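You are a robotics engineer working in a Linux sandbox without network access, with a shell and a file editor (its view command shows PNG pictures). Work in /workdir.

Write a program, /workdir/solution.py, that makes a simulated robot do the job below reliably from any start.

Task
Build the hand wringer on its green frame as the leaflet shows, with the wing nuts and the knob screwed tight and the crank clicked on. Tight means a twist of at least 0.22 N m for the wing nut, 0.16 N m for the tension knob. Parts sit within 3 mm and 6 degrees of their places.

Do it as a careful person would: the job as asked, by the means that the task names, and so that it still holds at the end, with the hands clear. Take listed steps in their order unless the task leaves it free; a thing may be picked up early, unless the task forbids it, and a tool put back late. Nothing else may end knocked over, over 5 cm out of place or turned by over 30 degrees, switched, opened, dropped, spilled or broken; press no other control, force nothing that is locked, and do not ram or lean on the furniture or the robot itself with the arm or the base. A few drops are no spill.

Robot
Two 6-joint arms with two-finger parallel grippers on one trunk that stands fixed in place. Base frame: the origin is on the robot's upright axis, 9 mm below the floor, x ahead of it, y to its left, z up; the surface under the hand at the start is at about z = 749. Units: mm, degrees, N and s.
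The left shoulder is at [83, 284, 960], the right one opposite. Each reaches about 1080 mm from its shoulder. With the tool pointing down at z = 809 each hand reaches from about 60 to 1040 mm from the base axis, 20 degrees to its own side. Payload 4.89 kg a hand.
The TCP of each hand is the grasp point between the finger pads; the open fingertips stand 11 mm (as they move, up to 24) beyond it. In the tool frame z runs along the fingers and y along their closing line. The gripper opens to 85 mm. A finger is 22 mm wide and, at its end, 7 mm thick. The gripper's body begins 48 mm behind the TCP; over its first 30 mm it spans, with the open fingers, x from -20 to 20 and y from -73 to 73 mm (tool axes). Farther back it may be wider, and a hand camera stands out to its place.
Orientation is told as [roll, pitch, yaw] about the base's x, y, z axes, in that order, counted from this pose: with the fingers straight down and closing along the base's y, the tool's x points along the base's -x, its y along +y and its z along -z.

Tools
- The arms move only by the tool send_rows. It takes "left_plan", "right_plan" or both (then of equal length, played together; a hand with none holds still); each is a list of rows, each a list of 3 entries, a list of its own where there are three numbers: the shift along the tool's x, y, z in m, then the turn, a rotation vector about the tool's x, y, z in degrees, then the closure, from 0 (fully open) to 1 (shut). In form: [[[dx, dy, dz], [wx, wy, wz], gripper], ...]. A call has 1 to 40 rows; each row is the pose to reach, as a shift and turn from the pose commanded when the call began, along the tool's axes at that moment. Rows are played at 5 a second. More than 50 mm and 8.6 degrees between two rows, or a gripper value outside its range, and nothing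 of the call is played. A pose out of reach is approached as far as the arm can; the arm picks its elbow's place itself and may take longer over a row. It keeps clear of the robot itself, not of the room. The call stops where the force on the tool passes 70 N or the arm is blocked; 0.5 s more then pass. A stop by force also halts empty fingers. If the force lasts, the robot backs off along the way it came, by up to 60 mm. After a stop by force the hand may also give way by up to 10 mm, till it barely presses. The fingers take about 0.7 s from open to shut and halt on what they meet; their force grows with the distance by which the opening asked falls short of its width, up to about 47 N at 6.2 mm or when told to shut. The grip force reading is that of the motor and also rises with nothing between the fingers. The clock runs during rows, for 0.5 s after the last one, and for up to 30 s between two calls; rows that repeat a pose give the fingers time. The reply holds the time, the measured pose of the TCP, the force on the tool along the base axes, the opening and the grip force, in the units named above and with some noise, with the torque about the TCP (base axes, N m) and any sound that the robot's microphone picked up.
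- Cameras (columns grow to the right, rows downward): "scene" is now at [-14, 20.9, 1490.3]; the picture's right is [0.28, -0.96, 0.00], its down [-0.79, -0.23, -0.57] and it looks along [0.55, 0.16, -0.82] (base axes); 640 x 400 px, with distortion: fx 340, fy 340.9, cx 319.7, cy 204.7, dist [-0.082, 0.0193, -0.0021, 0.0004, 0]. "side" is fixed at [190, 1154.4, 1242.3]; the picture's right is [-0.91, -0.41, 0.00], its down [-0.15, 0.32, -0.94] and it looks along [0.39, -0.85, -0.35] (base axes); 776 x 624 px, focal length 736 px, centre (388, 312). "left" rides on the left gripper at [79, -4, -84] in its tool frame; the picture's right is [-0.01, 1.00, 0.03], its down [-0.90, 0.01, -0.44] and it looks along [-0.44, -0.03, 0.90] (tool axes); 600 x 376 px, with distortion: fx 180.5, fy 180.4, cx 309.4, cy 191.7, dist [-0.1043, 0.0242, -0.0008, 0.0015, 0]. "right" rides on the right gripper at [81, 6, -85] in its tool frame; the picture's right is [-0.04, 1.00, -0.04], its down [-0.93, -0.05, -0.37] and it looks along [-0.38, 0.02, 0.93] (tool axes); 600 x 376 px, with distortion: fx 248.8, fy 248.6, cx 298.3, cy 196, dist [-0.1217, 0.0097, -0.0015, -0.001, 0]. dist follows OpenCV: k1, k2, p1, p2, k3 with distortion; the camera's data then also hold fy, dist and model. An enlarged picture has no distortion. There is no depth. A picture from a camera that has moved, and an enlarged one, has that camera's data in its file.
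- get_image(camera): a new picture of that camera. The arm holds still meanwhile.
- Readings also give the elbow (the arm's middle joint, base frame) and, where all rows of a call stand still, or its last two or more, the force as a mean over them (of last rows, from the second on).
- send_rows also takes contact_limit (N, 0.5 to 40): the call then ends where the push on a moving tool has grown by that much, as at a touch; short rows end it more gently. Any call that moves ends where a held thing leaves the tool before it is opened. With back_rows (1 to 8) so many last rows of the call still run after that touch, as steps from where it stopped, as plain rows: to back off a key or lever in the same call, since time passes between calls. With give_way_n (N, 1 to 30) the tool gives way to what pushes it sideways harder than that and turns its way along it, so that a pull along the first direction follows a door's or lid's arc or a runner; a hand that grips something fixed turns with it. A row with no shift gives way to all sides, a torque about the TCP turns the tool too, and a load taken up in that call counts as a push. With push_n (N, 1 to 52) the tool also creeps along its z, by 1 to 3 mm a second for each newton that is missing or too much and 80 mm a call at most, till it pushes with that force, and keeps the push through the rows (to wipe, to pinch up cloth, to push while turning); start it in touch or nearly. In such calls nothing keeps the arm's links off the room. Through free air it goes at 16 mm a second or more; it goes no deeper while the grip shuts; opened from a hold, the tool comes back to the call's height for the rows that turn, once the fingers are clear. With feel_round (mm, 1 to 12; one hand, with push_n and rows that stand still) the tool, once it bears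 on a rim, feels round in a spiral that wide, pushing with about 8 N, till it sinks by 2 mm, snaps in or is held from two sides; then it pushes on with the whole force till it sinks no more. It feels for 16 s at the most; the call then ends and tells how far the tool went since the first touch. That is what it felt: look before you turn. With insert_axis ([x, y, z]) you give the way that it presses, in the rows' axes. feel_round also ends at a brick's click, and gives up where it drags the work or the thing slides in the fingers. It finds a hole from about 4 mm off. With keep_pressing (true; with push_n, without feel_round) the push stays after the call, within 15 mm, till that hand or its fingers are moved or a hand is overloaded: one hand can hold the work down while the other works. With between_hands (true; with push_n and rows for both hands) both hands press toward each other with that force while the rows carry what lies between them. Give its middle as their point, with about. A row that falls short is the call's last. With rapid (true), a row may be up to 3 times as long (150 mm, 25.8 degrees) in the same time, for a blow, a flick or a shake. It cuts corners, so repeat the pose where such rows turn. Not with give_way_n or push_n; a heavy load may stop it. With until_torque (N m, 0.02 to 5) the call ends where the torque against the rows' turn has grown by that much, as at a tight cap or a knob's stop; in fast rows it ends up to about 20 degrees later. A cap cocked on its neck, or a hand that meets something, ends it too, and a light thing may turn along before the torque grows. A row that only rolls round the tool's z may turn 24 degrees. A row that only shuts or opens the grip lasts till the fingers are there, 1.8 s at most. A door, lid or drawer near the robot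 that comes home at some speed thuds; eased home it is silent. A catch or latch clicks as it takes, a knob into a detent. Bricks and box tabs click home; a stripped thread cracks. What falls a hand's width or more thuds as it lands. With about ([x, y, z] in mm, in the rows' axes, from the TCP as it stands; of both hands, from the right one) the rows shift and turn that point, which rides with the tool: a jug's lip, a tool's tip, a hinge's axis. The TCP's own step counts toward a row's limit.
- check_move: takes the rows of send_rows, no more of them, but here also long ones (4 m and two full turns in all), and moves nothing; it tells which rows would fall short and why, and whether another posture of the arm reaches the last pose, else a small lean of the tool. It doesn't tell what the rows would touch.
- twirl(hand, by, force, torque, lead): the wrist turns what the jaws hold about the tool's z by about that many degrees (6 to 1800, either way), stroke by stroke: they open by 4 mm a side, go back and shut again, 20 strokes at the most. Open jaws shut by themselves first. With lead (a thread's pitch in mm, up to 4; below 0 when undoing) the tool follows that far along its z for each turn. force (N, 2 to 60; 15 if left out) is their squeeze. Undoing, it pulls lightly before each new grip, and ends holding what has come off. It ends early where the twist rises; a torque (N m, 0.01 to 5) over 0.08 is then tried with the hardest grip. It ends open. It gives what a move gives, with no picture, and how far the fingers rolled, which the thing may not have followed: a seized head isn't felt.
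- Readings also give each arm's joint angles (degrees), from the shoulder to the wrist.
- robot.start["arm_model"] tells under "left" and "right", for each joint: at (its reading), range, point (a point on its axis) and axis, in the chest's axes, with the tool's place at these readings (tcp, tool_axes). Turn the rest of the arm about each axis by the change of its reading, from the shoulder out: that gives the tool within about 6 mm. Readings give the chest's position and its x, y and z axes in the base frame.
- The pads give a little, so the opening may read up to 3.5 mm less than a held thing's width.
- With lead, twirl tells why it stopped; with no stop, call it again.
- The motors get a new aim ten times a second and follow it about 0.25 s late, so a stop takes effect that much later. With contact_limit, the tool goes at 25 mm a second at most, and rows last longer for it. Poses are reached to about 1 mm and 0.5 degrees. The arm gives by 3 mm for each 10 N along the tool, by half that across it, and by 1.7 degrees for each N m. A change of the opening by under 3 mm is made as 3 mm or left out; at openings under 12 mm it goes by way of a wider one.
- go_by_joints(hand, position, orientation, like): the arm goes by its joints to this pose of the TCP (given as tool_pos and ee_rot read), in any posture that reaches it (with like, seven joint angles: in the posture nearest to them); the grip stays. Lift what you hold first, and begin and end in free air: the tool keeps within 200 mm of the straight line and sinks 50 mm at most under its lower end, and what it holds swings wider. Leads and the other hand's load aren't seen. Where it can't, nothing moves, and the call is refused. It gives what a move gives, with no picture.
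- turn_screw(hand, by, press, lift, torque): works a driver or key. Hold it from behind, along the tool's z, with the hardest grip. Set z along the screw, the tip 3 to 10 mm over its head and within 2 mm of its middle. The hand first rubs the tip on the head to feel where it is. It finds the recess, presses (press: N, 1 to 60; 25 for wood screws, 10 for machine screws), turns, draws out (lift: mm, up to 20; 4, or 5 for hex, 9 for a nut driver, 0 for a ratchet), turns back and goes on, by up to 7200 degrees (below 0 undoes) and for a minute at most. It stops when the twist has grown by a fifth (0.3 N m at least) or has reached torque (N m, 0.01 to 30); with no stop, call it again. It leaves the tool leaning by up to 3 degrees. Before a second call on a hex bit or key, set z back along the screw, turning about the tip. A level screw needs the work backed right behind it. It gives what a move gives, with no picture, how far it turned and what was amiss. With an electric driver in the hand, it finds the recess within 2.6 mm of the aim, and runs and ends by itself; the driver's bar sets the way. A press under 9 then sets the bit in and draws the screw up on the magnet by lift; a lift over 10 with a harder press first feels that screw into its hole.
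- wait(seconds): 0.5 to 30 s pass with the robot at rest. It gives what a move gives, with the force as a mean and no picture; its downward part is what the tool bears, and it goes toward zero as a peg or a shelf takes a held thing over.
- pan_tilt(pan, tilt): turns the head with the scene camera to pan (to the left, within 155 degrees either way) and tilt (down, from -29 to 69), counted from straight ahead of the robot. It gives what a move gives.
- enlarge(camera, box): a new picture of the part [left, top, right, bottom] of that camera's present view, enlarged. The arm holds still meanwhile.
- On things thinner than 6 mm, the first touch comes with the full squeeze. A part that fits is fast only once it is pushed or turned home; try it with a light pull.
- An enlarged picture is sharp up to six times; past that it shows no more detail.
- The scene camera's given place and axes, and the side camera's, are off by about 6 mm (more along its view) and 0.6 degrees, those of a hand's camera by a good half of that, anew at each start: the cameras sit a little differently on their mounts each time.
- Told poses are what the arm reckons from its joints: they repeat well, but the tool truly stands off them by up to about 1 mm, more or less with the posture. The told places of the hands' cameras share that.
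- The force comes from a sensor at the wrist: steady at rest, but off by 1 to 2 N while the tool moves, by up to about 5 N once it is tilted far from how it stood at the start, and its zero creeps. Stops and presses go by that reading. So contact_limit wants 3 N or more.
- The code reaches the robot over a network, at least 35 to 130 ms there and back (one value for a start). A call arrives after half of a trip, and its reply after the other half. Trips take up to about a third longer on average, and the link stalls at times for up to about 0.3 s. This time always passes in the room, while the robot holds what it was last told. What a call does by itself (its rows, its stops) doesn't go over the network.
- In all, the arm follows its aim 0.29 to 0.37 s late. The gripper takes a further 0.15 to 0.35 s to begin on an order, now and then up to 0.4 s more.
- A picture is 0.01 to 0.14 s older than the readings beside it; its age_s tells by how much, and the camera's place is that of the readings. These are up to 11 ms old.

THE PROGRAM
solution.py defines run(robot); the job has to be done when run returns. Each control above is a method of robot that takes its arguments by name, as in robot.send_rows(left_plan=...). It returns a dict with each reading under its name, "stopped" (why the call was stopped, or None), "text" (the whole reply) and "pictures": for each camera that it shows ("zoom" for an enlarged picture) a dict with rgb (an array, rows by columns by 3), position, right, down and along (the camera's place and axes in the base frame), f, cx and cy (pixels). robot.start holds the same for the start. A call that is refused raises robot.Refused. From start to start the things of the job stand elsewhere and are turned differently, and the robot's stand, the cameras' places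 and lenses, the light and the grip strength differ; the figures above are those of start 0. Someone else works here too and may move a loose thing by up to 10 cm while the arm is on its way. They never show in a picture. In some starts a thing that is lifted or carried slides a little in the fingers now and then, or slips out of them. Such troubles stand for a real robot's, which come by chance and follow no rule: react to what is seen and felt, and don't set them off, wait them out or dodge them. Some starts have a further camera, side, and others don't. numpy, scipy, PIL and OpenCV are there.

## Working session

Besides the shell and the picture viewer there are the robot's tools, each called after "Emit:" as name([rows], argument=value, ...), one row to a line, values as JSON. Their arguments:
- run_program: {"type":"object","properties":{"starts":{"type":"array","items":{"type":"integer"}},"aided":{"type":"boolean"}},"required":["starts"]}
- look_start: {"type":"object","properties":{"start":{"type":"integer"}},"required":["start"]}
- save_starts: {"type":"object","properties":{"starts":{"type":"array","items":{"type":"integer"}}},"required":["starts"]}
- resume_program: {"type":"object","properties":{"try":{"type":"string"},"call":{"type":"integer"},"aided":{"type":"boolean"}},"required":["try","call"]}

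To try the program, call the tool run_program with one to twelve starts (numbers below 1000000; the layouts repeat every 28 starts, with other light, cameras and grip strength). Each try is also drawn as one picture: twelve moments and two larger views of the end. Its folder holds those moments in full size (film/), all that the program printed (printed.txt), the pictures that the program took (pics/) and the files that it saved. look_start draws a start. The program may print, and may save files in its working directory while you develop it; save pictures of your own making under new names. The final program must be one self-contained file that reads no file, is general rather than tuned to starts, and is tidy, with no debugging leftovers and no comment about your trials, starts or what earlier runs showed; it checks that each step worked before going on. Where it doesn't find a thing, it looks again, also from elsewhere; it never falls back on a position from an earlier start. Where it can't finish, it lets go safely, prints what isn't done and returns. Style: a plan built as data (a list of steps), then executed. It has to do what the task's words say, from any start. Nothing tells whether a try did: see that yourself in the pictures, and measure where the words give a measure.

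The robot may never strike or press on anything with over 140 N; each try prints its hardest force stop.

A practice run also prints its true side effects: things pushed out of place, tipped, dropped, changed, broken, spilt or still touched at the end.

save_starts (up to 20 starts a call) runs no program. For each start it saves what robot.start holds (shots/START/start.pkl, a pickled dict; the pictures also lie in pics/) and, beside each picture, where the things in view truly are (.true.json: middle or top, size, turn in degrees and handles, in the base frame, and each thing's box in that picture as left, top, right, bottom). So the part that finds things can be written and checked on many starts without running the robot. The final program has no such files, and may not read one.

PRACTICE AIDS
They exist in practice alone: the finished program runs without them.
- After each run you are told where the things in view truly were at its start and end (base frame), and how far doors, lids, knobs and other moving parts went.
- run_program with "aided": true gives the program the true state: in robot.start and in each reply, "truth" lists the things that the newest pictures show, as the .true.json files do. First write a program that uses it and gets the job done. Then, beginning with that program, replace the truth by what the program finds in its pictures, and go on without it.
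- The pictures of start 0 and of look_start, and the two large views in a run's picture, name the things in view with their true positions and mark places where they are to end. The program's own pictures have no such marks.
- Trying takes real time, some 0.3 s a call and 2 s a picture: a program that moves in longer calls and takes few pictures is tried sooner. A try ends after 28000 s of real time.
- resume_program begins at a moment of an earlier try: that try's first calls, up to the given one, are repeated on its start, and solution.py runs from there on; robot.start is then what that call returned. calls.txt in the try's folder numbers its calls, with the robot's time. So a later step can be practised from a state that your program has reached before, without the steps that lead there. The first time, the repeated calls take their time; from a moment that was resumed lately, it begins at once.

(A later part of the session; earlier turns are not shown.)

```bash
cd /workdir/dev && cat p4_see.py p5_world.py
```

```text
# ---------------------------------------------------------------- finding things in pictures

PAINTS = {      # brightness, red over green and green over blue against the table's (logarithms), and their spreads
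    "table": ((-0.15, 0.0, 0.0), (0.22, 0.03, 0.04)),
    "green": ((-0.55, -0.42, -0.05), (0.4, 0.17, 0.11)),
    "red": ((-0.7, 0.85, -0.05), (0.45, 0.3, 0.3)),
    "brass": ((-0.35, 0.14, 0.64), (0.35, 0.1, 0.25)),
    "wood": ((-0.35, 0.21, 0.27), (0.35, 0.115, 0.14)),
    "brown": ((-0.95, 0.25, 0.05), (0.3, 0.16, 0.12)),
    "black": ((-1.2, -0.05, -0.08), (0.35, 0.1, 0.1)),
    "steel": ((-0.3, -0.05, -0.1), (0.42, 0.07, 0.07)),
    "grey": ((-0.45, -0.07, -0.14), (0.22, 0.08, 0.07)),
    "white": ((0.2, -0.045, -0.075), (0.22, 0.07, 0.06))}
LYING = (5, 5, 0.3, 0.05, 0.05, 8)        # how far the pose of a thing on the table may be off


def tones(rgb):
    r, g, b = np.moveaxis(np.log(rgb.astype(np.float32) + 8), -1, 0)
    return np.stack([(r + g + b) / 3, r - g, g - b], -1)


def likeness(colours, paint):
    middle, spread = np.float32(PAINTS[paint])
    return np.exp(-0.5 * (((colours - middle) / spread) ** 2).sum(-1))


def table_top(bare, least):
    """The convex hull of the largest patch of bare table that is at least so wide."""
    patches = cv2.morphologyEx(cv2.medianBlur(bare.astype(np.uint8), 5), cv2.MORPH_OPEN, np.ones((least, least)))
    outlines = cv2.findContours(patches, cv2.RETR_EXTERNAL, cv2.CHAIN_APPROX_SIMPLE)[0]
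    top = np.zeros(bare.shape, np.float32)
    return cv2.fillConvexPoly(top, cv2.convexHull(max(outlines, key=cv2.contourArea)), 1) if outlines else top


class Overhead(Picture):
    """A picture redrawn as if its camera looked straight down, with maps of the paints and of the edges' directions."""

    def __init__(self, picture, space, screens):
        eye, size = picture.pose[:3, 3], np.array([picture.width, picture.height])
        self.source, self.level, self.low, self.high = picture, space[:, 2].min(), space[:, :2].min(0), space[:, :2].max(0)
        seen = picture.on_level(box((0, 0.5, 1), (0, 0.5, 1), (0,))[:, :2] * size, self.level)
        self.grain = max(0.6, 1 / picture.scale(seen[4]))
        cast = eye + (space - eye) * (eye[2] - self.level) / np.maximum(eye[2] - space[:, 2:], 20)
        low = np.maximum(cast.min(0), seen.min(0))
        high = np.maximum(np.minimum(cast.max(0), seen.max(0)), low + 30)
        xs, ys = np.meshgrid(np.arange(low[0], high[0], self.grain), np.arange(high[1], low[1], -self.grain))
        ground = np.stack([xs, ys, np.full(xs.shape, self.level)], -1)
        uv = picture.project(ground.reshape(-1, 3)).reshape(xs.shape + (2,))
        super().__init__({"rgb": sample(picture.rgb, uv), "f": (eye[2] - self.level) / self.grain,
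                          "cx": (eye[0] - low[0]) / self.grain, "cy": (high[1] - eye[1]) / self.grain}, shift(*eye) @ turn(x=180))
        self.open = picture.inside(uv, 2).astype(np.float32)
        for shape, pose in screens:
            self.cover(shape, pose)
        colours = tones(cv2.GaussianBlur(self.rgb, (0, 0), 0.7))
        plain = colours[(self.open > 0) & self.within(ground) & (np.abs(colours[..., 1:] - 0.1) < 0.22).all(-1)]
        colours -= np.median(plain, axis=0) if len(plain) else 0
        like = {paint: likeness(colours, paint) for paint in PAINTS}
        rivals = 4 * like["table"] + 0.3 * np.max(list(like.values()), axis=0) + 0.01
        self.maps = {paint: like[paint] / (0.7 * like[paint] + rivals) for paint in PAINTS}
        self.top = table_top((self.open > 0) & (like["table"] > 0.07), round(12 / self.grain))
        gx, gy = (cv2.Sobel(self.smooth, cv2.CV_32F, *order, scale=1 / 8) for order in ((1, 0), (0, 1)))
        energy = (gx * gx + gy * gy).sum(-1) + 30
        self.maps["straight"] = cv2.GaussianBlur((gx * gx - gy * gy).sum(-1) / energy, (0, 0), 1)
        self.maps["slanted"] = cv2.GaussianBlur((2 * gx * gy).sum(-1) / energy, (0, 0), 1)
        neutral = np.exp(-0.5 * (((colours[..., 1:] + 0.05) / 0.15) ** 2).sum(-1))
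        self.maps["wire"] = np.maximum(self.maps["steel"], np.maximum(self.maps["black"], (1 - 30 / energy) * neutral))
        self.maps["print"] = np.clip(4 * cv2.blur(1 - 30 / energy, (round(50 / self.grain),) * 2) - 0.6, 0, 1)

    def within(self, points):
        return ((points[..., :2] >= self.low) & (points[..., :2] <= self.high)).all(-1)

    def quality(self, point):
        """How well the point shows: steep and close views are the best."""
        ray = point - self.pose[:3, 3]
        return unit(ray)[2] ** 4 * min(self.source.f[0] / np.linalg.norm(ray), 2.0)

    def outlines(self, shape, pose, origin=0, step=1):
        below = [s for s in (apply(pose, solid) for solid in shape.solids) if s[:, 2].max() < self.pose[2, 3] - 5]
        return [cv2.convexHull(((self.project(s) - origin) / step * 16).astype(np.int32)) for s in below]

    def cover(self, shape, pose):
        """Leaves out what this shape takes up."""
        taken = np.zeros(self.open.shape, np.uint8)
        for outline in self.outlines(shape, pose):
            cv2.fillConvexPoly(taken, outline, 1, shift=4)
        self.open[cv2.dilate(taken, None, iterations=math.ceil(1.5 / self.grain)) > 0] = 0

    def blots(self, kind, most):
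        """The places that look most like the kind's paint, with their strengths."""
        radius = min(kind.shape.radius, 1.5 * np.median(kind.shape.high - kind.shape.low)) / self.grain
        paint = self.maps[kind.paints.split()[0]] * self.open * (1 if kind is LEAFLET else self.top)
        blur = [cv2.blur(cv2.blur(paint, (n, n)), (n, n)) for n in (2 * round(k * radius) + 1 for k in (0.35, 1.2))]
        strength, found = blur[0] - 0.7 * blur[1], []
        while len(found) < most and strength.max() > 0.06:
            _, best, _, uv = cv2.minMaxLoc(strength)
            cv2.circle(strength, uv, round(radius), 0, -1)
            spot = self.on_level(uv, self.level + apply(kind.faces[0], kind.shape.centre)[2])[0]
            if self.within(spot):
                found.append((best, spot))
        return found

    def stencils(self, kind, pose, origin, step, size):
        """What the maps should hold where the thing has this pose."""
        paints = kind.paints.split()
        layers = {name: np.zeros((size, size), np.float32) for name in paints + ["open", "straight", "slanted"]}
        for k, outline in enumerate(self.outlines(kind.shape, pose, origin, step)):
            for name in (paints[min(k, len(paints) - 1)], "open"):
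                cv2.fillConvexPoly(layers[name], outline, 1, shift=4)
        body = layers["open"]
        ring = cv2.dilate(body, None, iterations=1 + math.ceil(4 / (step * self.grain))) - cv2.dilate(body, None)
        area = sum(layers[name].sum() for name in set(paints)) + 1e-6
        for name in set(paints):
            layers[name] = (layers[name] - 0.7 * ring * layers[name].sum() / (ring.sum() + 1e-6)) / area
        body /= body.sum() + 1e-6
        index, outline = kind.shape.edges_seen(apply(inv(pose), self.pose[:3, 3]), 250)
        points = kind.shape.points[index]
        uv = self.project(apply(pose, points))
        along = self.project(apply(pose, points + kind.shape.along[index])) - uv
        weight = np.linalg.norm(along, axis=1) * kind.shape.weight[index] * np.where(outline, 1, 0.5)
        angle = 2 * np.arctan2(along[:, 1], along[:, 0])
        u, v = np.clip(np.round((uv - origin) / step).astype(int), 0, size - 1).T
        np.add.at(layers["straight"], (v, u), -np.cos(angle) * weight / weight.sum())
        np.add.at(layers["slanted"], (v, u), -np.sin(angle) * weight / weight.sum())
        return layers

    def match(self, kind, poses, reach):
        """Slides the thing up to reach over the table from each of the poses, which share their middle. Returns,
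        for each, the best score (up to 1), the pose with it and the share of the thing that is in view."""
        step = max(1, round(min(kind.shape.radius / 45, reach / 10) / self.grain))
        uv = self.project(np.vstack([apply(pose, box(*zip(kind.shape.low, kind.shape.high))) for pose in poses]))
        slack = math.ceil(reach / self.grain / step)
        size = math.ceil((np.ptp(uv, axis=0).max() + 12 / self.grain) / step) + 4
        corner = np.round((uv.min(0) + uv.max(0) - size * step) / 2)
        across = size + 2 * slack

        def window(image):
            return cv2.warpAffine(image, np.c_[np.eye(2), slack * step - corner], (across * step,) * 2, flags=cv2.INTER_NEAREST)
        windows, shown, found = {}, window(self.open), []
        for pose in poses:
            layers = self.stencils(kind, pose, corner + (step - 1) / 2, step, size)
            for name in layers.keys() - windows.keys():
                windows[name] = cv2.resize(shown if name == "open" else window(self.maps[name]) * shown,
                                           (across, across), interpolation=cv2.INTER_AREA)
            total = sum(cv2.matchTemplate(windows[name], layer, cv2.TM_CCORR) for name, layer in layers.items() if name != "open")
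            _, score, _, (u, v) = cv2.minMaxLoc(total)
            share = (windows["open"][v:v + size, u:u + size] * layers["open"]).sum()
            mm = step / self.scale(apply(pose, kind.shape.centre))
            found.append((score / 2, shift((u - slack) * mm, (slack - v) * mm) @ pose, share))
        return found


def lying(kind, faces, spot, level):
    """The poses, all round, in which a thing may lie at the spot."""
    poses = []
    for face in faces:
        alike = sum(abs((face @ twin @ inv(face))[2, 2] - 1) < 1e-6 for twin in kind.twins)
        count = math.ceil(360 / alike / np.clip(400 / kind.shape.radius, 4, 15))
        poses += [shift(*spot, level) @ turn(z=k * 360 / alike / count) @ face for k in range(count)]
    return [pose for pose in poses if kind not in FACING or abs(heading(pose[:3, 0])) < 35]


def refine_lying(pictures, kind, pose, reaches, screens):
    """Fits a thing that lies on the table; a round one on its side may also have rolled."""
    if kind.round and abs(pose[2, 2]) < 0.5:
        return refine(pictures, kind.shape, pose, (5, 5, 0.6, 8, 0.05, 8), reaches, screens, turn(z=heading(pose[:3, 2])))
    return refine(pictures, kind.shape, pose, LYING, reaches, screens)


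def rate(views, kind, pose):
    """How well the views bear out that the thing is there."""
    scores, shares = np.array([view.match(kind, [pose], 2.0)[0][::2] for view in views]).T
    weights = np.array([view.quality(apply(pose, kind.shape.centre)) for view in views]) * shares
    return min(1, shares.sum() / 0.8) * (scores @ weights) / (shares @ weights + 1e-6)


def overlap(shape, pose, other, other_pose):
    middle = apply(inv(other_pose) @ pose, [shape.solids[0].mean(0)])
    return other.depth(middle)[0] > -2 or distance(shape, pose, other, other_pose, 1) < -3


def sightings(views, kind, faces, screens, most):
    """Poses, with their scores, in which the views may show a thing of this kind."""
    blots = [(strength * view.quality(spot) ** 0.5, spot, view) for view in views for strength, spot in view.blots(kind, most)]
    shape, found, tried = kind.shape, [], []
    near = min(shape.radius, 60)
    for _, spot, view in sorted(blots, key=lambda blot: -blot[0]):
        if len(tried) >= 2 * most or sum(np.linalg.norm(spot - other) < near for other in tried) >= 2 \
                or any(score > 0.65 and shape.depth(apply(inv(pose), [spot]))[0] > -8 for score, pose in found):
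            continue
        tried.append(spot)
        matches = sorted(view.match(kind, lying(kind, faces, spot[:2], view.level), 0.7 * shape.radius + 8), key=lambda m: -m[0])
        best, first, _ = matches[0]
        rivals = [pose for score, pose, _ in matches if score > max(best - 0.06, 0.3)
                  and all(apart(pose, first @ twin)[1] > 50 for twin in kind.twins)]
        middle = apply(first, shape.centre)
        showing = [v for v in views if v is not view and v.source.inside(v.source.project(middle), -near * v.source.scale(middle))[0]]
        showing = [view] + sorted(showing, key=lambda v: -v.quality(middle))[:4]
        reach = 2 * max(view.grain, shape.radius / 45)
        for pose in [first] + rivals[:1]:
            pose, _ = refine_lying([v.source for v in showing], kind, pose, (reach + 2, reach, 2), screens)
            found.append((rate(showing, kind, pose), pose))
    return found


def search(views, wanted, known, leasts):
    """Looks for the wanted kinds (one entry a thing) among the known shapes; returns the kinds and poses found."""
    wanted, known, found = list(wanted), list(known), []
    for least in leasts:
        rated = [(*seen, kind) for kind in dict.fromkeys(wanted)
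                 for seen in sightings(views, kind, kind.faces, known, wanted.count(kind) + 1 + (least < 0.5))]
        for score, pose, kind in sorted(rated, key=lambda r: -r[0]):
            if score > least - 0.06 * (kind in (GREY, WHITE)) and kind in wanted and not any(overlap(kind.shape, pose, *other) for other in known):
                wanted.remove(kind)
                known.append((kind.shape, pose))
                found.append((kind, pose, score))
                for view in views:
                    view.cover(kind.shape, pose)
    return found


# ---------------------------------------------------------------- what stands where, and the ways between

@dataclass(eq=False)
class Thing:
    kind: Kind
    pose: np.ndarray
    state: str = "loose"      # or "held", "fitted", "fixed"

    @property
    def corners(self):
        return apply(self.pose, self.kind.shape.corners)

    @property
    def centre(self):
        return apply(self.pose, self.kind.shape.centre)


@dataclass
class Load:
    thing: Thing
    grasp: Grasp
    pose: np.ndarray          # of the thing, in the tool's axes

    def tool_at(self, pose):
        """The tool's pose that brings the thing to this pose."""
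        spin = heading((self.grasp.pose @ self.pose)[:3, 0]) if self.thing.kind.round else 0
        return pose @ turn(z=spin) @ inv(self.pose)


def lifted(pose, height):
    return shift(z=height) @ pose


def backed(tool, length):
    return tool @ shift(z=-length)


def upright(pose):
    return shift(*pose[:3, 3]) @ turn(z=heading(pose[:3, 0]))


def lean_and_yaw(tool):
    """The tool's orientation as a lean from straight down, after a turn about the upright."""
    axis = np.cross(-Z, tool[:3, 2])
    lean = unit(axis) * math.degrees(math.atan2(np.linalg.norm(axis), -tool[2, 2]))
    return lean, heading(-(turn(*-lean) @ tool)[:3, 0])


BENCH_HEIGHT = 745.0      # a first guess, till the frame is found


class World:
    LINK_RADIUS = 62.0

    def __init__(self, robot):
        self.robot = robot
        self.arms = [Arm(robot, "left"), Arm(robot, "right")]
        self.things = []
        self.frame = None

    @property
    def table(self):
        return self.frame.pose[2, 3] if self.frame else BENCH_HEIGHT

    def of(self, kind, state=None):
        return [thing for thing in self.things if thing.kind is kind and state in (None, thing.state)]

    def screens(self, picture, arm=None, but=None):
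        """What may hide a thing in this picture."""
        near = [(t.kind.shape, t.pose) for t in self.things if t is not but and t.state != "held"]
        return near + ([arm.screen(picture)] if arm else [])

    def clearance(self, arm, tool, gap, load=None, skip=(), limit=25.0, floor=True):
        """How far the hand, its arm and its load keep from everything, up to the limit; None if out of reach."""
        posture = arm.posture(tool)
        if posture is None:
            return None
        links = posture[2]
        bodies = [(gripper(round(gap)), tool)] + ([(load.thing.kind.shape, tool @ load.pose)] if load else [])
        if floor:
            limit = min(limit, min(apply(T, s.corners)[:, 2].min() for s, T in bodies) - self.table + 1)
        limit = min(limit, links[:, 2].min() - self.LINK_RADIUS - self.table)
        for thing in self.things:
            if thing.state != "held" and thing not in skip and not (load and thing is load.thing):
                for shape, pose in bodies:
                    limit = distance(shape, pose, thing.kind.shape, thing.pose, limit)
                near = links[np.linalg.norm(links - thing.centre, axis=1) < thing.kind.shape.radius + 80]
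                if len(near):
                    skin = apply(thing.pose, thing.kind.shape.skin[::3])
                    limit = min(limit, np.linalg.norm(near[:, None] - skin, axis=2).min() - self.LINK_RADIUS,
                                -thing.kind.shape.depth(apply(inv(thing.pose), near)).max() + 25)
        return limit

    def is_clear(self, arm, tools, gap, margin, **more):
        for tool in tools:
            room = self.clearance(arm, tool, gap, limit=margin, **more)
            if room is None or room < margin:
                return False
        return True

    def sweep(self, arm, A, B, height):
        """Up from A to the height, across to over B and down; the wrist keeps away from its stop."""
        (lean_a, yaw_a), (lean_b, yaw_b) = lean_and_yaw(A), lean_and_yaw(B)
        ends = [arm.posture(T) for T in (A, B)]
        yaw_a, yaw_b = (yaw if end is None else end[0] + end[1] + wrap(yaw - end[0] - end[1])
                        for yaw, end in zip((yaw_a, yaw_b), ends))
        a, b = np.r_[A[:2, 3], max(height, A[2, 3]), lean_a, yaw_a], np.r_[B[:2, 3], max(height, B[2, 3]), lean_b, yaw_b]
        n = max(1, math.ceil(np.linalg.norm((b - a)[:3]) / 40),
                math.ceil((np.linalg.norm(lean_b - lean_a) + abs(yaw_b - yaw_a)) / 8))
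        across = [shift(*v[:3]) @ turn(*v[3:6]) @ turn(z=v[6]) @ DOWN for v in np.linspace(a, b, n + 1)]
        rise = between(A, across[0]) if height > A[2, 3] + 0.5 else []
        sink = between(across[-1], B) if height > B[2, 3] + 0.5 else []
        return rise, across, sink

    def route(self, arm, A, B, gap, load=None, detour=True):
        """A low, clear way for the tool from A to B, or None."""
        if arm.posture(B) is None:
            return None
        room = [self.clearance(arm, T, gap, load) for T in (A, B)]
        room = [-99 if r is None else min(r - 1.5, 12) for r in room]
        low, high = sorted((A[2, 3], B[2, 3]))
        for height in np.r_[np.arange(high, max(high + 1, self.table + 480), 30), np.arange(high - 50, low - 50, -50)]:
            rise, across, sink = self.sweep(arm, A, B, height)
            margin = max(room) if len(across) > 3 else min(room)
            halves = [T for a, b in zip(across[:-1], across[1:]) for T in between(a, b, 21, 4.2)]
            postures = [arm.posture(T) for T in across[1:]]
            if all(postures) and (np.abs(np.diff([p[1] for p in postures])) < 60).all() \
                    and (room[0] == -99 or self.is_clear(arm, rise, gap, min(room[0], 2.5), load=load)) \
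                    and self.is_clear(arm, sink, gap, min(room[1], 4), load=load) \
                    and self.is_clear(arm, halves[:-1], gap, margin, load=load):
                return rise + across[1:] + sink
        for reach, aside in ((470, 250), (400, 60), (560, 480)) if detour else ():
            via = upright_tool(reach, arm.side * aside, self.table + 350)
            first = self.route(arm, A, via, gap, load, False)
            second = first and self.route(arm, via, B, gap, load, False)
            if second:
                return first + second
        return None

    def park_pose(self, arm):
        return upright_tool(330, arm.side * 740, self.table + 380, arm.side * 45)

    def go(self, arm, goal, gap=None, slow=False):
        """Takes the tool to the goal, with the other arm out of the way."""
        other = self.arms[1 - self.arms.index(arm)]
        if goal is not None and apart(other.pose, self.park_pose(other))[0] > 20:
            self.go(other, None)
        goal = self.park_pose(arm) if goal is None else goal
        way = self.route(arm, arm.aim, goal, max(arm.gap, gap or 0, 0), arm.load)
        if way is None:
            raise Trouble("no clear way for the %s arm" % arm.name)
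        if slow:
            way = [T for a, b in zip([arm.aim] + way, way) for T in between(a, b, 25, 5)]
        stopped = arm.follow(way or [goal], None if gap is None else (FULL_GAP - gap) / FULL_GAP, settle=2)
        if stopped:
            raise Trouble(stopped)
        if apart(arm.pose, goal)[0] > 8:
            arm.barred.append(backed(goal, arm.hand)[:3, 3])
            raise Trouble("the %s arm fell short" % arm.name)
```

```bash
cd /workdir/dev && cat p5b_survey.py p6_hand.py
```

```text
# ---------------------------------------------------------------- looking round

def variety(tools):
    """How much the orientations of these poses differ, about all axes."""
    turns = np.array([tool[:3, :3] for tool in tools])
    turns -= turns.mean(0)
    return round(np.linalg.det(np.einsum("kij,kil->jl", turns, turns) + 0.01 * np.eye(3)), 9)


class Surveyor(World):
    def viewpoints(self, arm, target, length, leans=(0, 18, 36), margin=25):
        """The tool's poses from which its camera, at that length, has the target well clear of the fingers."""
        aim = arm.mount[:3, 3] + length * np.array([-0.26, 0, 0.966])
        for yaw, lean in itertools.product(sorted(range(-150, 181, 30), key=abs), leans):
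            tool = shift(*target) @ turn(z=yaw) @ turn(y=-lean) @ DOWN @ shift(*-aim)
            if self.is_clear(arm, [tool], FULL_GAP, margin) and abs(arm.posture(tool)[1]) < 160:
                yield tool

    def overhead(self, picture, space, arm=None, but=None):
        return Overhead(picture, space, self.screens(picture, arm, but))

    def find_frame(self):
        """Finds the frame and the leaflet roughly, with the head's camera."""
        for arm in self.arms:
            self.go(arm, None, FULL_GAP)
        space = box((350, 1150), (-400, 600), (self.table, self.table + 260))
        for pan, tilt in ((12, 50), (-5, 42), (25, 56)):
            self.robot.pan_tilt(pan=pan, tilt=tilt)
            view = self.overhead(Picture(self.robot.get_image(camera="scene")["pictures"]["scene"]), space)
            keep("scene", view.source)
            for kind, least in ((FRAME, 0.4), (LEAFLET, 0.28)):
                if not self.of(kind):
                    self.things += [Thing(kind, pose, "fixed") for _, pose, _ in search([view], [kind], [], (least,))]
            if len(self.things) == 2:
                break
        if not self.of(FRAME):
            raise Trouble("the frame is not in sight")
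        self.frame = self.of(FRAME)[0]

    def view_frame(self):
        """Pictures of the frame from all round, each with its arm and with the frame's pose as it shows there."""
        views = []
        for arm in self.arms:
            choice, tools = list(self.viewpoints(arm, self.frame.centre, 390, margin=40)), []
            while choice and len(tools) < 4:
                tools.append(choice.pop(int(np.argmax([variety(tools + [tool]) for tool in choice]))))
            for tool in sorted(tools, key=lambda T: arm.side * arm.posture(T)[1]):
                try:
                    self.go(arm, tool, FULL_GAP)
                except Trouble:
                    continue
                picture = arm.look(self.frame.corners, 25)
                view = self.overhead(picture, self.around(self.frame.centre, 220, STUD_TOP), arm, self.frame)
                pose, ray = view.match(FRAME, [self.frame.pose], 55)[0][1], unit(self.frame.centre - picture.pose[:3, 3])
                for depth in (0, -10, 10, -20, 20):
                    fit, support = refine([picture], FRAME.shape, shift(*ray * depth) @ pose, (8, 8, 8, 0.5, 0.5, 2),
                                          (8, 6, 4, 3, 2, 1.5, 1), [arm.screen(picture)])
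                    if support > 0.68:
                        self.frame.pose = upright(fit)
                        views.append((picture, arm, fit))
                        break
                say("frame view", arm.name, support, depth, six_of(fit))
        return views

    def calibrate(self, views):
        """Finds the frame exactly, and how each hand's camera truly sits."""
        if any(sum(arm is other for _, other, _ in views) < 2 for arm in self.arms):
            raise Trouble("the frame does not show well enough")
        hand = {id(picture): self.arms.index(arm) for picture, arm, _ in views}
        start, spread, marks = self.frame.pose, np.array([8, 8, 8, 2] + [3, 3, 3, 0.35, 0.35, 0.35] * 2), FRAME.shape.skin[::20]

        def frame_pose(x):
            return start @ motion(np.r_[x[:3], 0, 0, x[3]])

        def mount(x, k):
            return self.arms[k].told_mount @ motion(x[4 + 6 * k:10 + 6 * k])

        def in_camera(x, picture):
            return inv(picture.tool @ mount(x, hand[id(picture)])) @ frame_pose(x)

        def misfit(x):
            return np.concatenate([x / spread] + [(p.pixels(apply(in_camera(x, p), marks)) - p.project(apply(fit, marks))).ravel()
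                                                  for p, _, fit in views])
        rough = least_squares(misfit, np.zeros(len(spread)), loss="soft_l1", x_scale=spread).x
        fine, _, support = fit_edges([view[0] for view in views], FRAME.shape, lambda x, p: in_camera(rough + x, p),
                                     spread / 3, (2, 1.2, 0.8))
        self.frame.pose = frame_pose(rough + fine)
        for k, arm in enumerate(self.arms):
            arm.mount = mount(rough + fine, k)
        for picture, arm, _ in views:
            picture.pose = picture.tool @ arm.mount
            keep("cal", picture)
        say("calibrated", (rough + fine)[4:], np.abs(fine).max(), support, six_of(self.frame.pose))

    def around(self, point, reach, height=110):
        return box(pm(reach), pm(reach), (0, height)) + [point[0], point[1], self.table]

    def look_down(self, spot, length, half, turned=0):
        """A picture of the table round the spot from above, with the arm that took it, if a hand gets there."""
        target = np.r_[spot[:2], self.table]
        for arm in sorted(self.arms, key=lambda arm: np.linalg.norm(arm.shoulder - target)):
            tools = list(itertools.islice(self.viewpoints(arm, target, length, (-10, 8, 25), 30), 4 * turned + 1))
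            if tools and not arm.load and self.route(arm, arm.aim, tools[-1], FULL_GAP):
                self.go(arm, tools[-1], FULL_GAP)
                patch = shift(*target) @ turn(z=heading(tools[-1][:3, 0]))
                picture = arm.look(apply(patch, box(pm(0.6 * half), pm(half), (0,))), 0)
                keep("sweep", picture)
                return [(picture, arm)]
        return []

    def missing(self):
        return [kind for kind in LOOSE for _ in range(kind.count - len(self.of(kind)))]

    def add_found(self, views, wanted, leasts, state="loose"):
        known = [(t.kind.shape, t.pose) for t in self.things if t.state != "held"]
        for kind, pose, score in search(views, wanted, known, leasts):
            self.things.append(Thing(kind, pose, state))
            self.things[-1].score = score

    def take_stock(self, shots):
        """Finds whatever is not yet known in the pictures, the large things first."""
        space = box((-370, 340), (-660, 620), (0, 110)) + self.frame.pose[:3, 3]
        views = [self.overhead(picture, space, arm) for picture, arm in shots]
        self.add_found(views, [kind for kind in self.missing() if kind.shape.radius > 35], (0.6, 0.47))
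        rollers = self.of(GREY, "loose") + self.of(WHITE, "loose")
        if len(rollers) == 2 and not self.of(CRADLE):
            x, y, _ = (rollers[0].pose + rollers[1].pose)[:3, 3] / 2
            self.things.append(Thing(CRADLE, shift(x, y, self.table) @ turn(z=heading(rollers[0].pose[:3, 0])), "fixed"))
            for view in views:
                view.cover(CRADLE.shape, self.things[-1].pose)
        self.add_found(views, self.missing(), (0.5, 0.42))

    def place_leaflet(self, shots):
        for leaflet in self.of(LEAFLET):
            space = self.around(leaflet.centre, 260, 200)
            views = [self.overhead(picture, space, arm, leaflet) for picture, arm in shots]
            for view in views:
                view.maps["print"] *= 0.1
            pivot = shift(*leaflet.centre)
            poses = [pivot @ turn(z=yaw) @ inv(pivot) @ lifted(leaflet.pose, self.table - leaflet.pose[2, 3]) for yaw in range(-10, 11, 2)]
            starts = sorted((max(view.match(LEAFLET, poses, 45), key=lambda m: m[0]) for view in views), key=lambda m: -m[0])
            fits = []
            for start in [shift(dx) @ pose for _, pose, _ in starts[:3] for dx in (0, 12)] + poses[::2]:
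                fits.append(refine([view.source for view in views], LEAFLET.shape, start, (15, 15, 0.3, 0.05, 0.05, 8),
                                   (18, 12, 8, 5, 3, 2), [(FRAME.shape, self.frame.pose)]))
                if fits[-1][1] > 0.62:
                    break
            say("leaflet", [(round(f[1], 2), six_of(f[0])[[0, 1, 5]]) for f in fits])
            leaflet.pose = max(fits, key=lambda fit: fit[1])[0]

    def scan_table(self, turned=0):
        offsets = ((-160, -400), (90, -380), (-190, -20), (170, 0), (110, 400), (-160, 380))
        return [shot for offset in offsets for shot in self.look_down(self.frame.pose[:2, 3] + offset, 470 - 70 * turned, 320, turned)]

    def survey(self):
        self.find_frame()
        views = self.view_frame()
        self.calibrate(views)
        shots = [view[:2] for view in views] + self.scan_table()
        self.place_leaflet(shots)
        self.take_stock(shots)
        if self.missing():
            self.take_stock(self.scan_table(1))
        self.area = np.vstack([thing.corners[:, :2] for thing in self.things if thing.kind is not LEAFLET])
        say("survey", [(t.kind.name, round(t.score, 2)) for t in self.things if getattr(t, "score", 1) < 0.5], [k.name for k in self.missing()])

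    def find_again(self, thing):
        """Looks for a thing that is not where it was: round that place first, then all over the table."""
        self.things.remove(thing)
        count = len(self.of(thing.kind))
        half = thing.kind.shape.radius + 120
        for look in (lambda: self.look_down(thing.centre, 2 * half + 30, 1.6 * half),
                     lambda: self.look_down(thing.centre, 440, 400, 1), self.scan_table, lambda: self.scan_table(1)):
            self.take_stock(look())
            if len(self.of(thing.kind)) > count:
                say("found again", thing.kind.name, self.of(thing.kind)[-1].score, six_of(inv(thing.pose) @ self.of(thing.kind)[-1].pose))
                return


# ---------------------------------------------------------------- taking, turning over and setting down

MOST_LEAN = 56.0
GRIPPED = (3, 0.5, 3, 0.5, 4, 0.7)        # the same in the fingers, along the tool's axes


@dataclass
class Way:
    """A way to hold a part, and where it is then brought."""
    cost: float
    arm: Arm
    grasp: Grasp
    seat: np.ndarray = None      # in the frame's axes
    release: float = 0.0         # how far above the seat the hand must let go


def strain(arm, tool):
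    """How awkward the pose is for the arm."""
    posture = -tool[2, 2] > math.cos(math.radians(MOST_LEAN)) and arm.posture(tool)
    if not posture:
        return math.inf
    return max(0, -arm.side * posture[0] - 20) / 30 + abs(posture[1]) / 90 + 3 * (1 + tool[2, 2])


def tool_for(kind, pose, grasp):
    """The tool's pose for a grasp of a lying thing. The fingers close level, however a round thing has rolled."""
    if kind.round and abs(pose[2, 2]) < 0.5:
        return pose @ turn(z=wrap(heading(pose[2]) + 90 - heading(grasp.pose[:3, 1]), 180)) @ grasp.pose
    return pose @ grasp.pose


@functools.lru_cache(None)
def fits_round(kind, grasp):
    """Whether the open hand goes round the part without touching it."""
    return all(distance(gripper(round(grasp.opening)), backed(grasp.pose, k), kind.shape, UPRIGHT, 2) > 1.5 for k in (0, 15, 30))


class Handler(Surveyor):
    def stand_off(self, kind):
        return 90 if kind.shape.radius < 70 else 160

    def can_take(self, arm, thing, pose, grasp, margin=2.5):
        """Whether the hand has room to take the thing, or to set it down, at this pose with this grasp."""
        tool = tool_for(thing.kind, pose, grasp)
        if apply(tool, gripper(round(grasp.width)).corners)[:, 2].min() < self.table + margin / 2 or not fits_round(thing.kind, grasp):
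            return False
        approach = [backed(tool, k) for k in (0, self.stand_off(thing.kind), 15, 30, 45, 70)]
        load = Load(thing, grasp, inv(grasp.pose))
        return (self.is_clear(arm, approach, grasp.opening, margin, skip=[thing], floor=False)
                and self.is_clear(arm, [lifted(tool, h) for h in (20, 45)], grasp.width, margin - 1.5, load=load))

    def takes(self, thing, pose, ways):
        """Those ways in which the thing can be taken, the best first, each with the twin pose that it applies to."""
        rated = [(way.cost + strain(way.arm, tool_for(thing.kind, pose @ twin, way.grasp)), way, pose @ twin)
                 for way, twin in itertools.product(ways, thing.kind.twins)]
        for cost, way, twin in sorted(rated, key=lambda r: r[0]):
            if cost < math.inf and self.can_take(way.arm, thing, twin, way.grasp):
                yield way, twin, cost

    def free_spots(self, thing, most=14):
        """Bare places on the table for setting the thing down, the roomy and near ones first."""
        low, high = self.area.min(0), self.area.max(0)
        spots = np.array([(x, y) for x in np.arange(low[0], high[0], 20) for y in np.arange(low[1], high[1], 20)])
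        sides = ConvexHull(self.area).equations
        radius = thing.kind.shape.radius
        inside = -(spots @ sides[:, :2].T + sides[:, 2]).max(1)
        others = np.vstack([apply(t.pose, t.kind.shape.skin[::2])[:, :2] for t in self.things if t is not thing])
        room = KDTree(others).query(spots)[0]
        detour = np.linalg.norm(spots - thing.centre[:2], axis=1) + np.linalg.norm(spots - self.frame.centre[:2], axis=1)
        worth = np.minimum(room, 110) - 0.08 * detour
        found = []
        for k in np.argsort(-worth):
            if inside[k] > 0.6 * radius and room[k] > min(radius + 10, 50) and len(found) < most \
                    and all(np.linalg.norm(spots[k] - spot) > 55 for spot in found):
                found.append(spots[k])
        return found

    def relay(self, thing, ways, again=True):
        """How to set the thing down elsewhere, so that it can then be taken in one of the ways: an arm, a grasp,
        the twin pose that the grasp applies to and the new pose. None if there is no such move."""
        kind = thing.kind
        choices = [Way(g.cost * 0.3, arm, g) for arm in self.arms for g in kind.holds + kind.others]
        firsts = list(itertools.islice(self.takes(thing, thing.pose, choices), 40))
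        for spot in self.free_spots(thing):
            for yaw in range(0, 360, 30):
                rest = shift(*spot, self.table) @ turn(z=yaw) @ kind.faces[0]
                if all(distance(kind.shape, rest, t.kind.shape, t.pose, 10) >= 10 for t in self.things if t is not thing) \
                        and next(self.takes(thing, rest, ways), None):
                    for way, twin, _ in firsts:
                        if strain(way.arm, rest @ way.grasp.pose) < math.inf and self.can_take(way.arm, thing, rest, way.grasp):
                            return way.arm, way.grasp, twin, rest
        return None

    def locate(self, arm, thing, reaches=(10, 7, 4, 3, 2, 1, 0.6)):
        """Measures a lying thing anew from where the hand is; returns whether it is there."""
        picture = arm.look(thing.corners)
        pose, support = refine_lying([picture], thing.kind, thing.pose, reaches, self.screens(picture, arm, thing))
        say(" locate", thing.kind.name, arm.name, support, six_of(inv(thing.pose) @ pose))
        dbg("locate " + thing.kind.name, picture, [(thing.kind.shape, pose)])
        if support < 0.5:
            return False
        thing.pose = pose
        return True

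    def pick(self, arm, thing, grasp):
        self.go(arm, backed(tool_for(thing.kind, thing.pose, grasp), self.stand_off(thing.kind)), grasp.opening)
        if not self.locate(arm, thing):
            thing.state = "lost"
            raise Trouble("the %s is not where it was" % thing.kind.name)
        if not self.can_take(arm, thing, thing.pose, grasp, 0.5):
            raise Trouble("the %s has to be taken in another way" % thing.kind.name)
        tool = tool_for(thing.kind, thing.pose, grasp)
        stopped = arm.move(backed(tool, 42)) or arm.feel_to(tool, 7, 5)
        if not stopped:
            arm.set_gap(0)
        say(" grip", stopped, arm.gap, grasp.width, six_of(inv(tool) @ arm.pose), arm.force)
        if stopped or abs(arm.gap - grasp.width) > 4 or not self.locate(arm, thing, (3, 2, 1, 0.6)):
            thing.state = "lost"
            arm.set_gap(max(grasp.opening, arm.gap + 5))
            arm.move(backed(tool, 70), 20)
            raise Trouble("the fingers did not close on the " + thing.kind.name)
        arm.load, thing.state = Load(thing, grasp, inv(arm.pose) @ thing.pose), "held"
        stopped = arm.move(lifted(arm.aim, 45), 15)
        say(" lifted", stopped, arm.gap, arm.force, arm.torque)
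        if stopped:
            raise Trouble("the %s did not come up: %s" % (thing.kind.name, stopped))

    def measure_load(self, arm, also=()):
        """Measures how the load lies in the fingers, from a picture that also holds the other points."""
        load = arm.load
        shape = load.thing.kind.shape
        picture = arm.look(np.vstack([apply(arm.pose @ load.pose, shape.corners), *also]), 15)
        pose, support = refine([picture], shape, picture.tool @ load.pose, GRIPPED, (3, 2, 1, 0.6),
                               [arm.screen(picture)], picture.tool)
        say(" in hand", support, six_of(inv(picture.tool) @ pose @ inv(load.pose)))
        load.pose = inv(picture.tool) @ pose
        dbg("held " + load.thing.kind.name, picture, [(shape, pose)])
        return picture

    def let_go(self, arm, state, back=50, ease=13):
        load = arm.load
        load.thing.pose, load.thing.state = arm.pose @ load.pose, state
        arm.set_gap(load.grasp.width + ease)
        say(" let go", arm.gap, arm.force, arm.reply.get("heard"))
        arm.load = None
        arm.move(backed(arm.aim, back), 15, settle=1)

    def set_down(self, arm, rest):
        thing = arm.load.thing
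        self.go(arm, arm.load.tool_at(lifted(rest, 25)))
        self.measure_load(arm)
        arm.move(arm.load.tool_at(lifted(rest, 6)))
        stopped = arm.feel_to(arm.load.tool_at(lifted(rest, -1.5)), 4, 1.5)
        say(" set down", stopped and stopped[:20], six_of(inv(rest) @ arm.pose @ arm.load.pose), arm.force)
        self.let_go(arm, "loose")
        thing.pose = rest

    def fetch(self, kind, ways):
        """Gets a part of this kind into a hand in one of the ways, and returns that way."""
        for _ in range(3):
            things = [t for t in self.things if t.kind is kind and t.state == "loose"]
            direct = [(thing, *take) for thing in things for take in itertools.islice(self.takes(thing, thing.pose, ways), 1)]
            if direct:
                thing, way, thing.pose, _ = min(direct, key=lambda d: d[3])
                self.pick(way.arm, thing, way.grasp)
                return way
            for thing in things:
                move = self.relay(thing, ways)
                if move:
                    arm, grasp, thing.pose, rest = move
                    say("relay", kind.name, arm.name, grasp.width, grasp.cost, six_of(rest))
                    self.pick(arm, thing, grasp)
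                    self.set_down(arm, rest)
                    break
            else:
                break
        raise Trouble("there is no room to take the " + kind.name)

    def recover(self):
        """Brings what is known in line with what is there, after some trouble."""
        for arm in self.arms:
            if arm.load:
                arm.read(self.robot.wait(seconds=1.0))
                if abs(arm.gap - arm.load.grasp.width) > 4:
                    thing, pose = arm.load.thing, arm.pose @ arm.load.pose
                    thing.pose, thing.state, arm.load = lifted(pose, self.table - pose[2, 3]), "lost", None
        for thing in [thing for thing in self.things if thing.state == "lost"]:
            self.find_again(thing)
```

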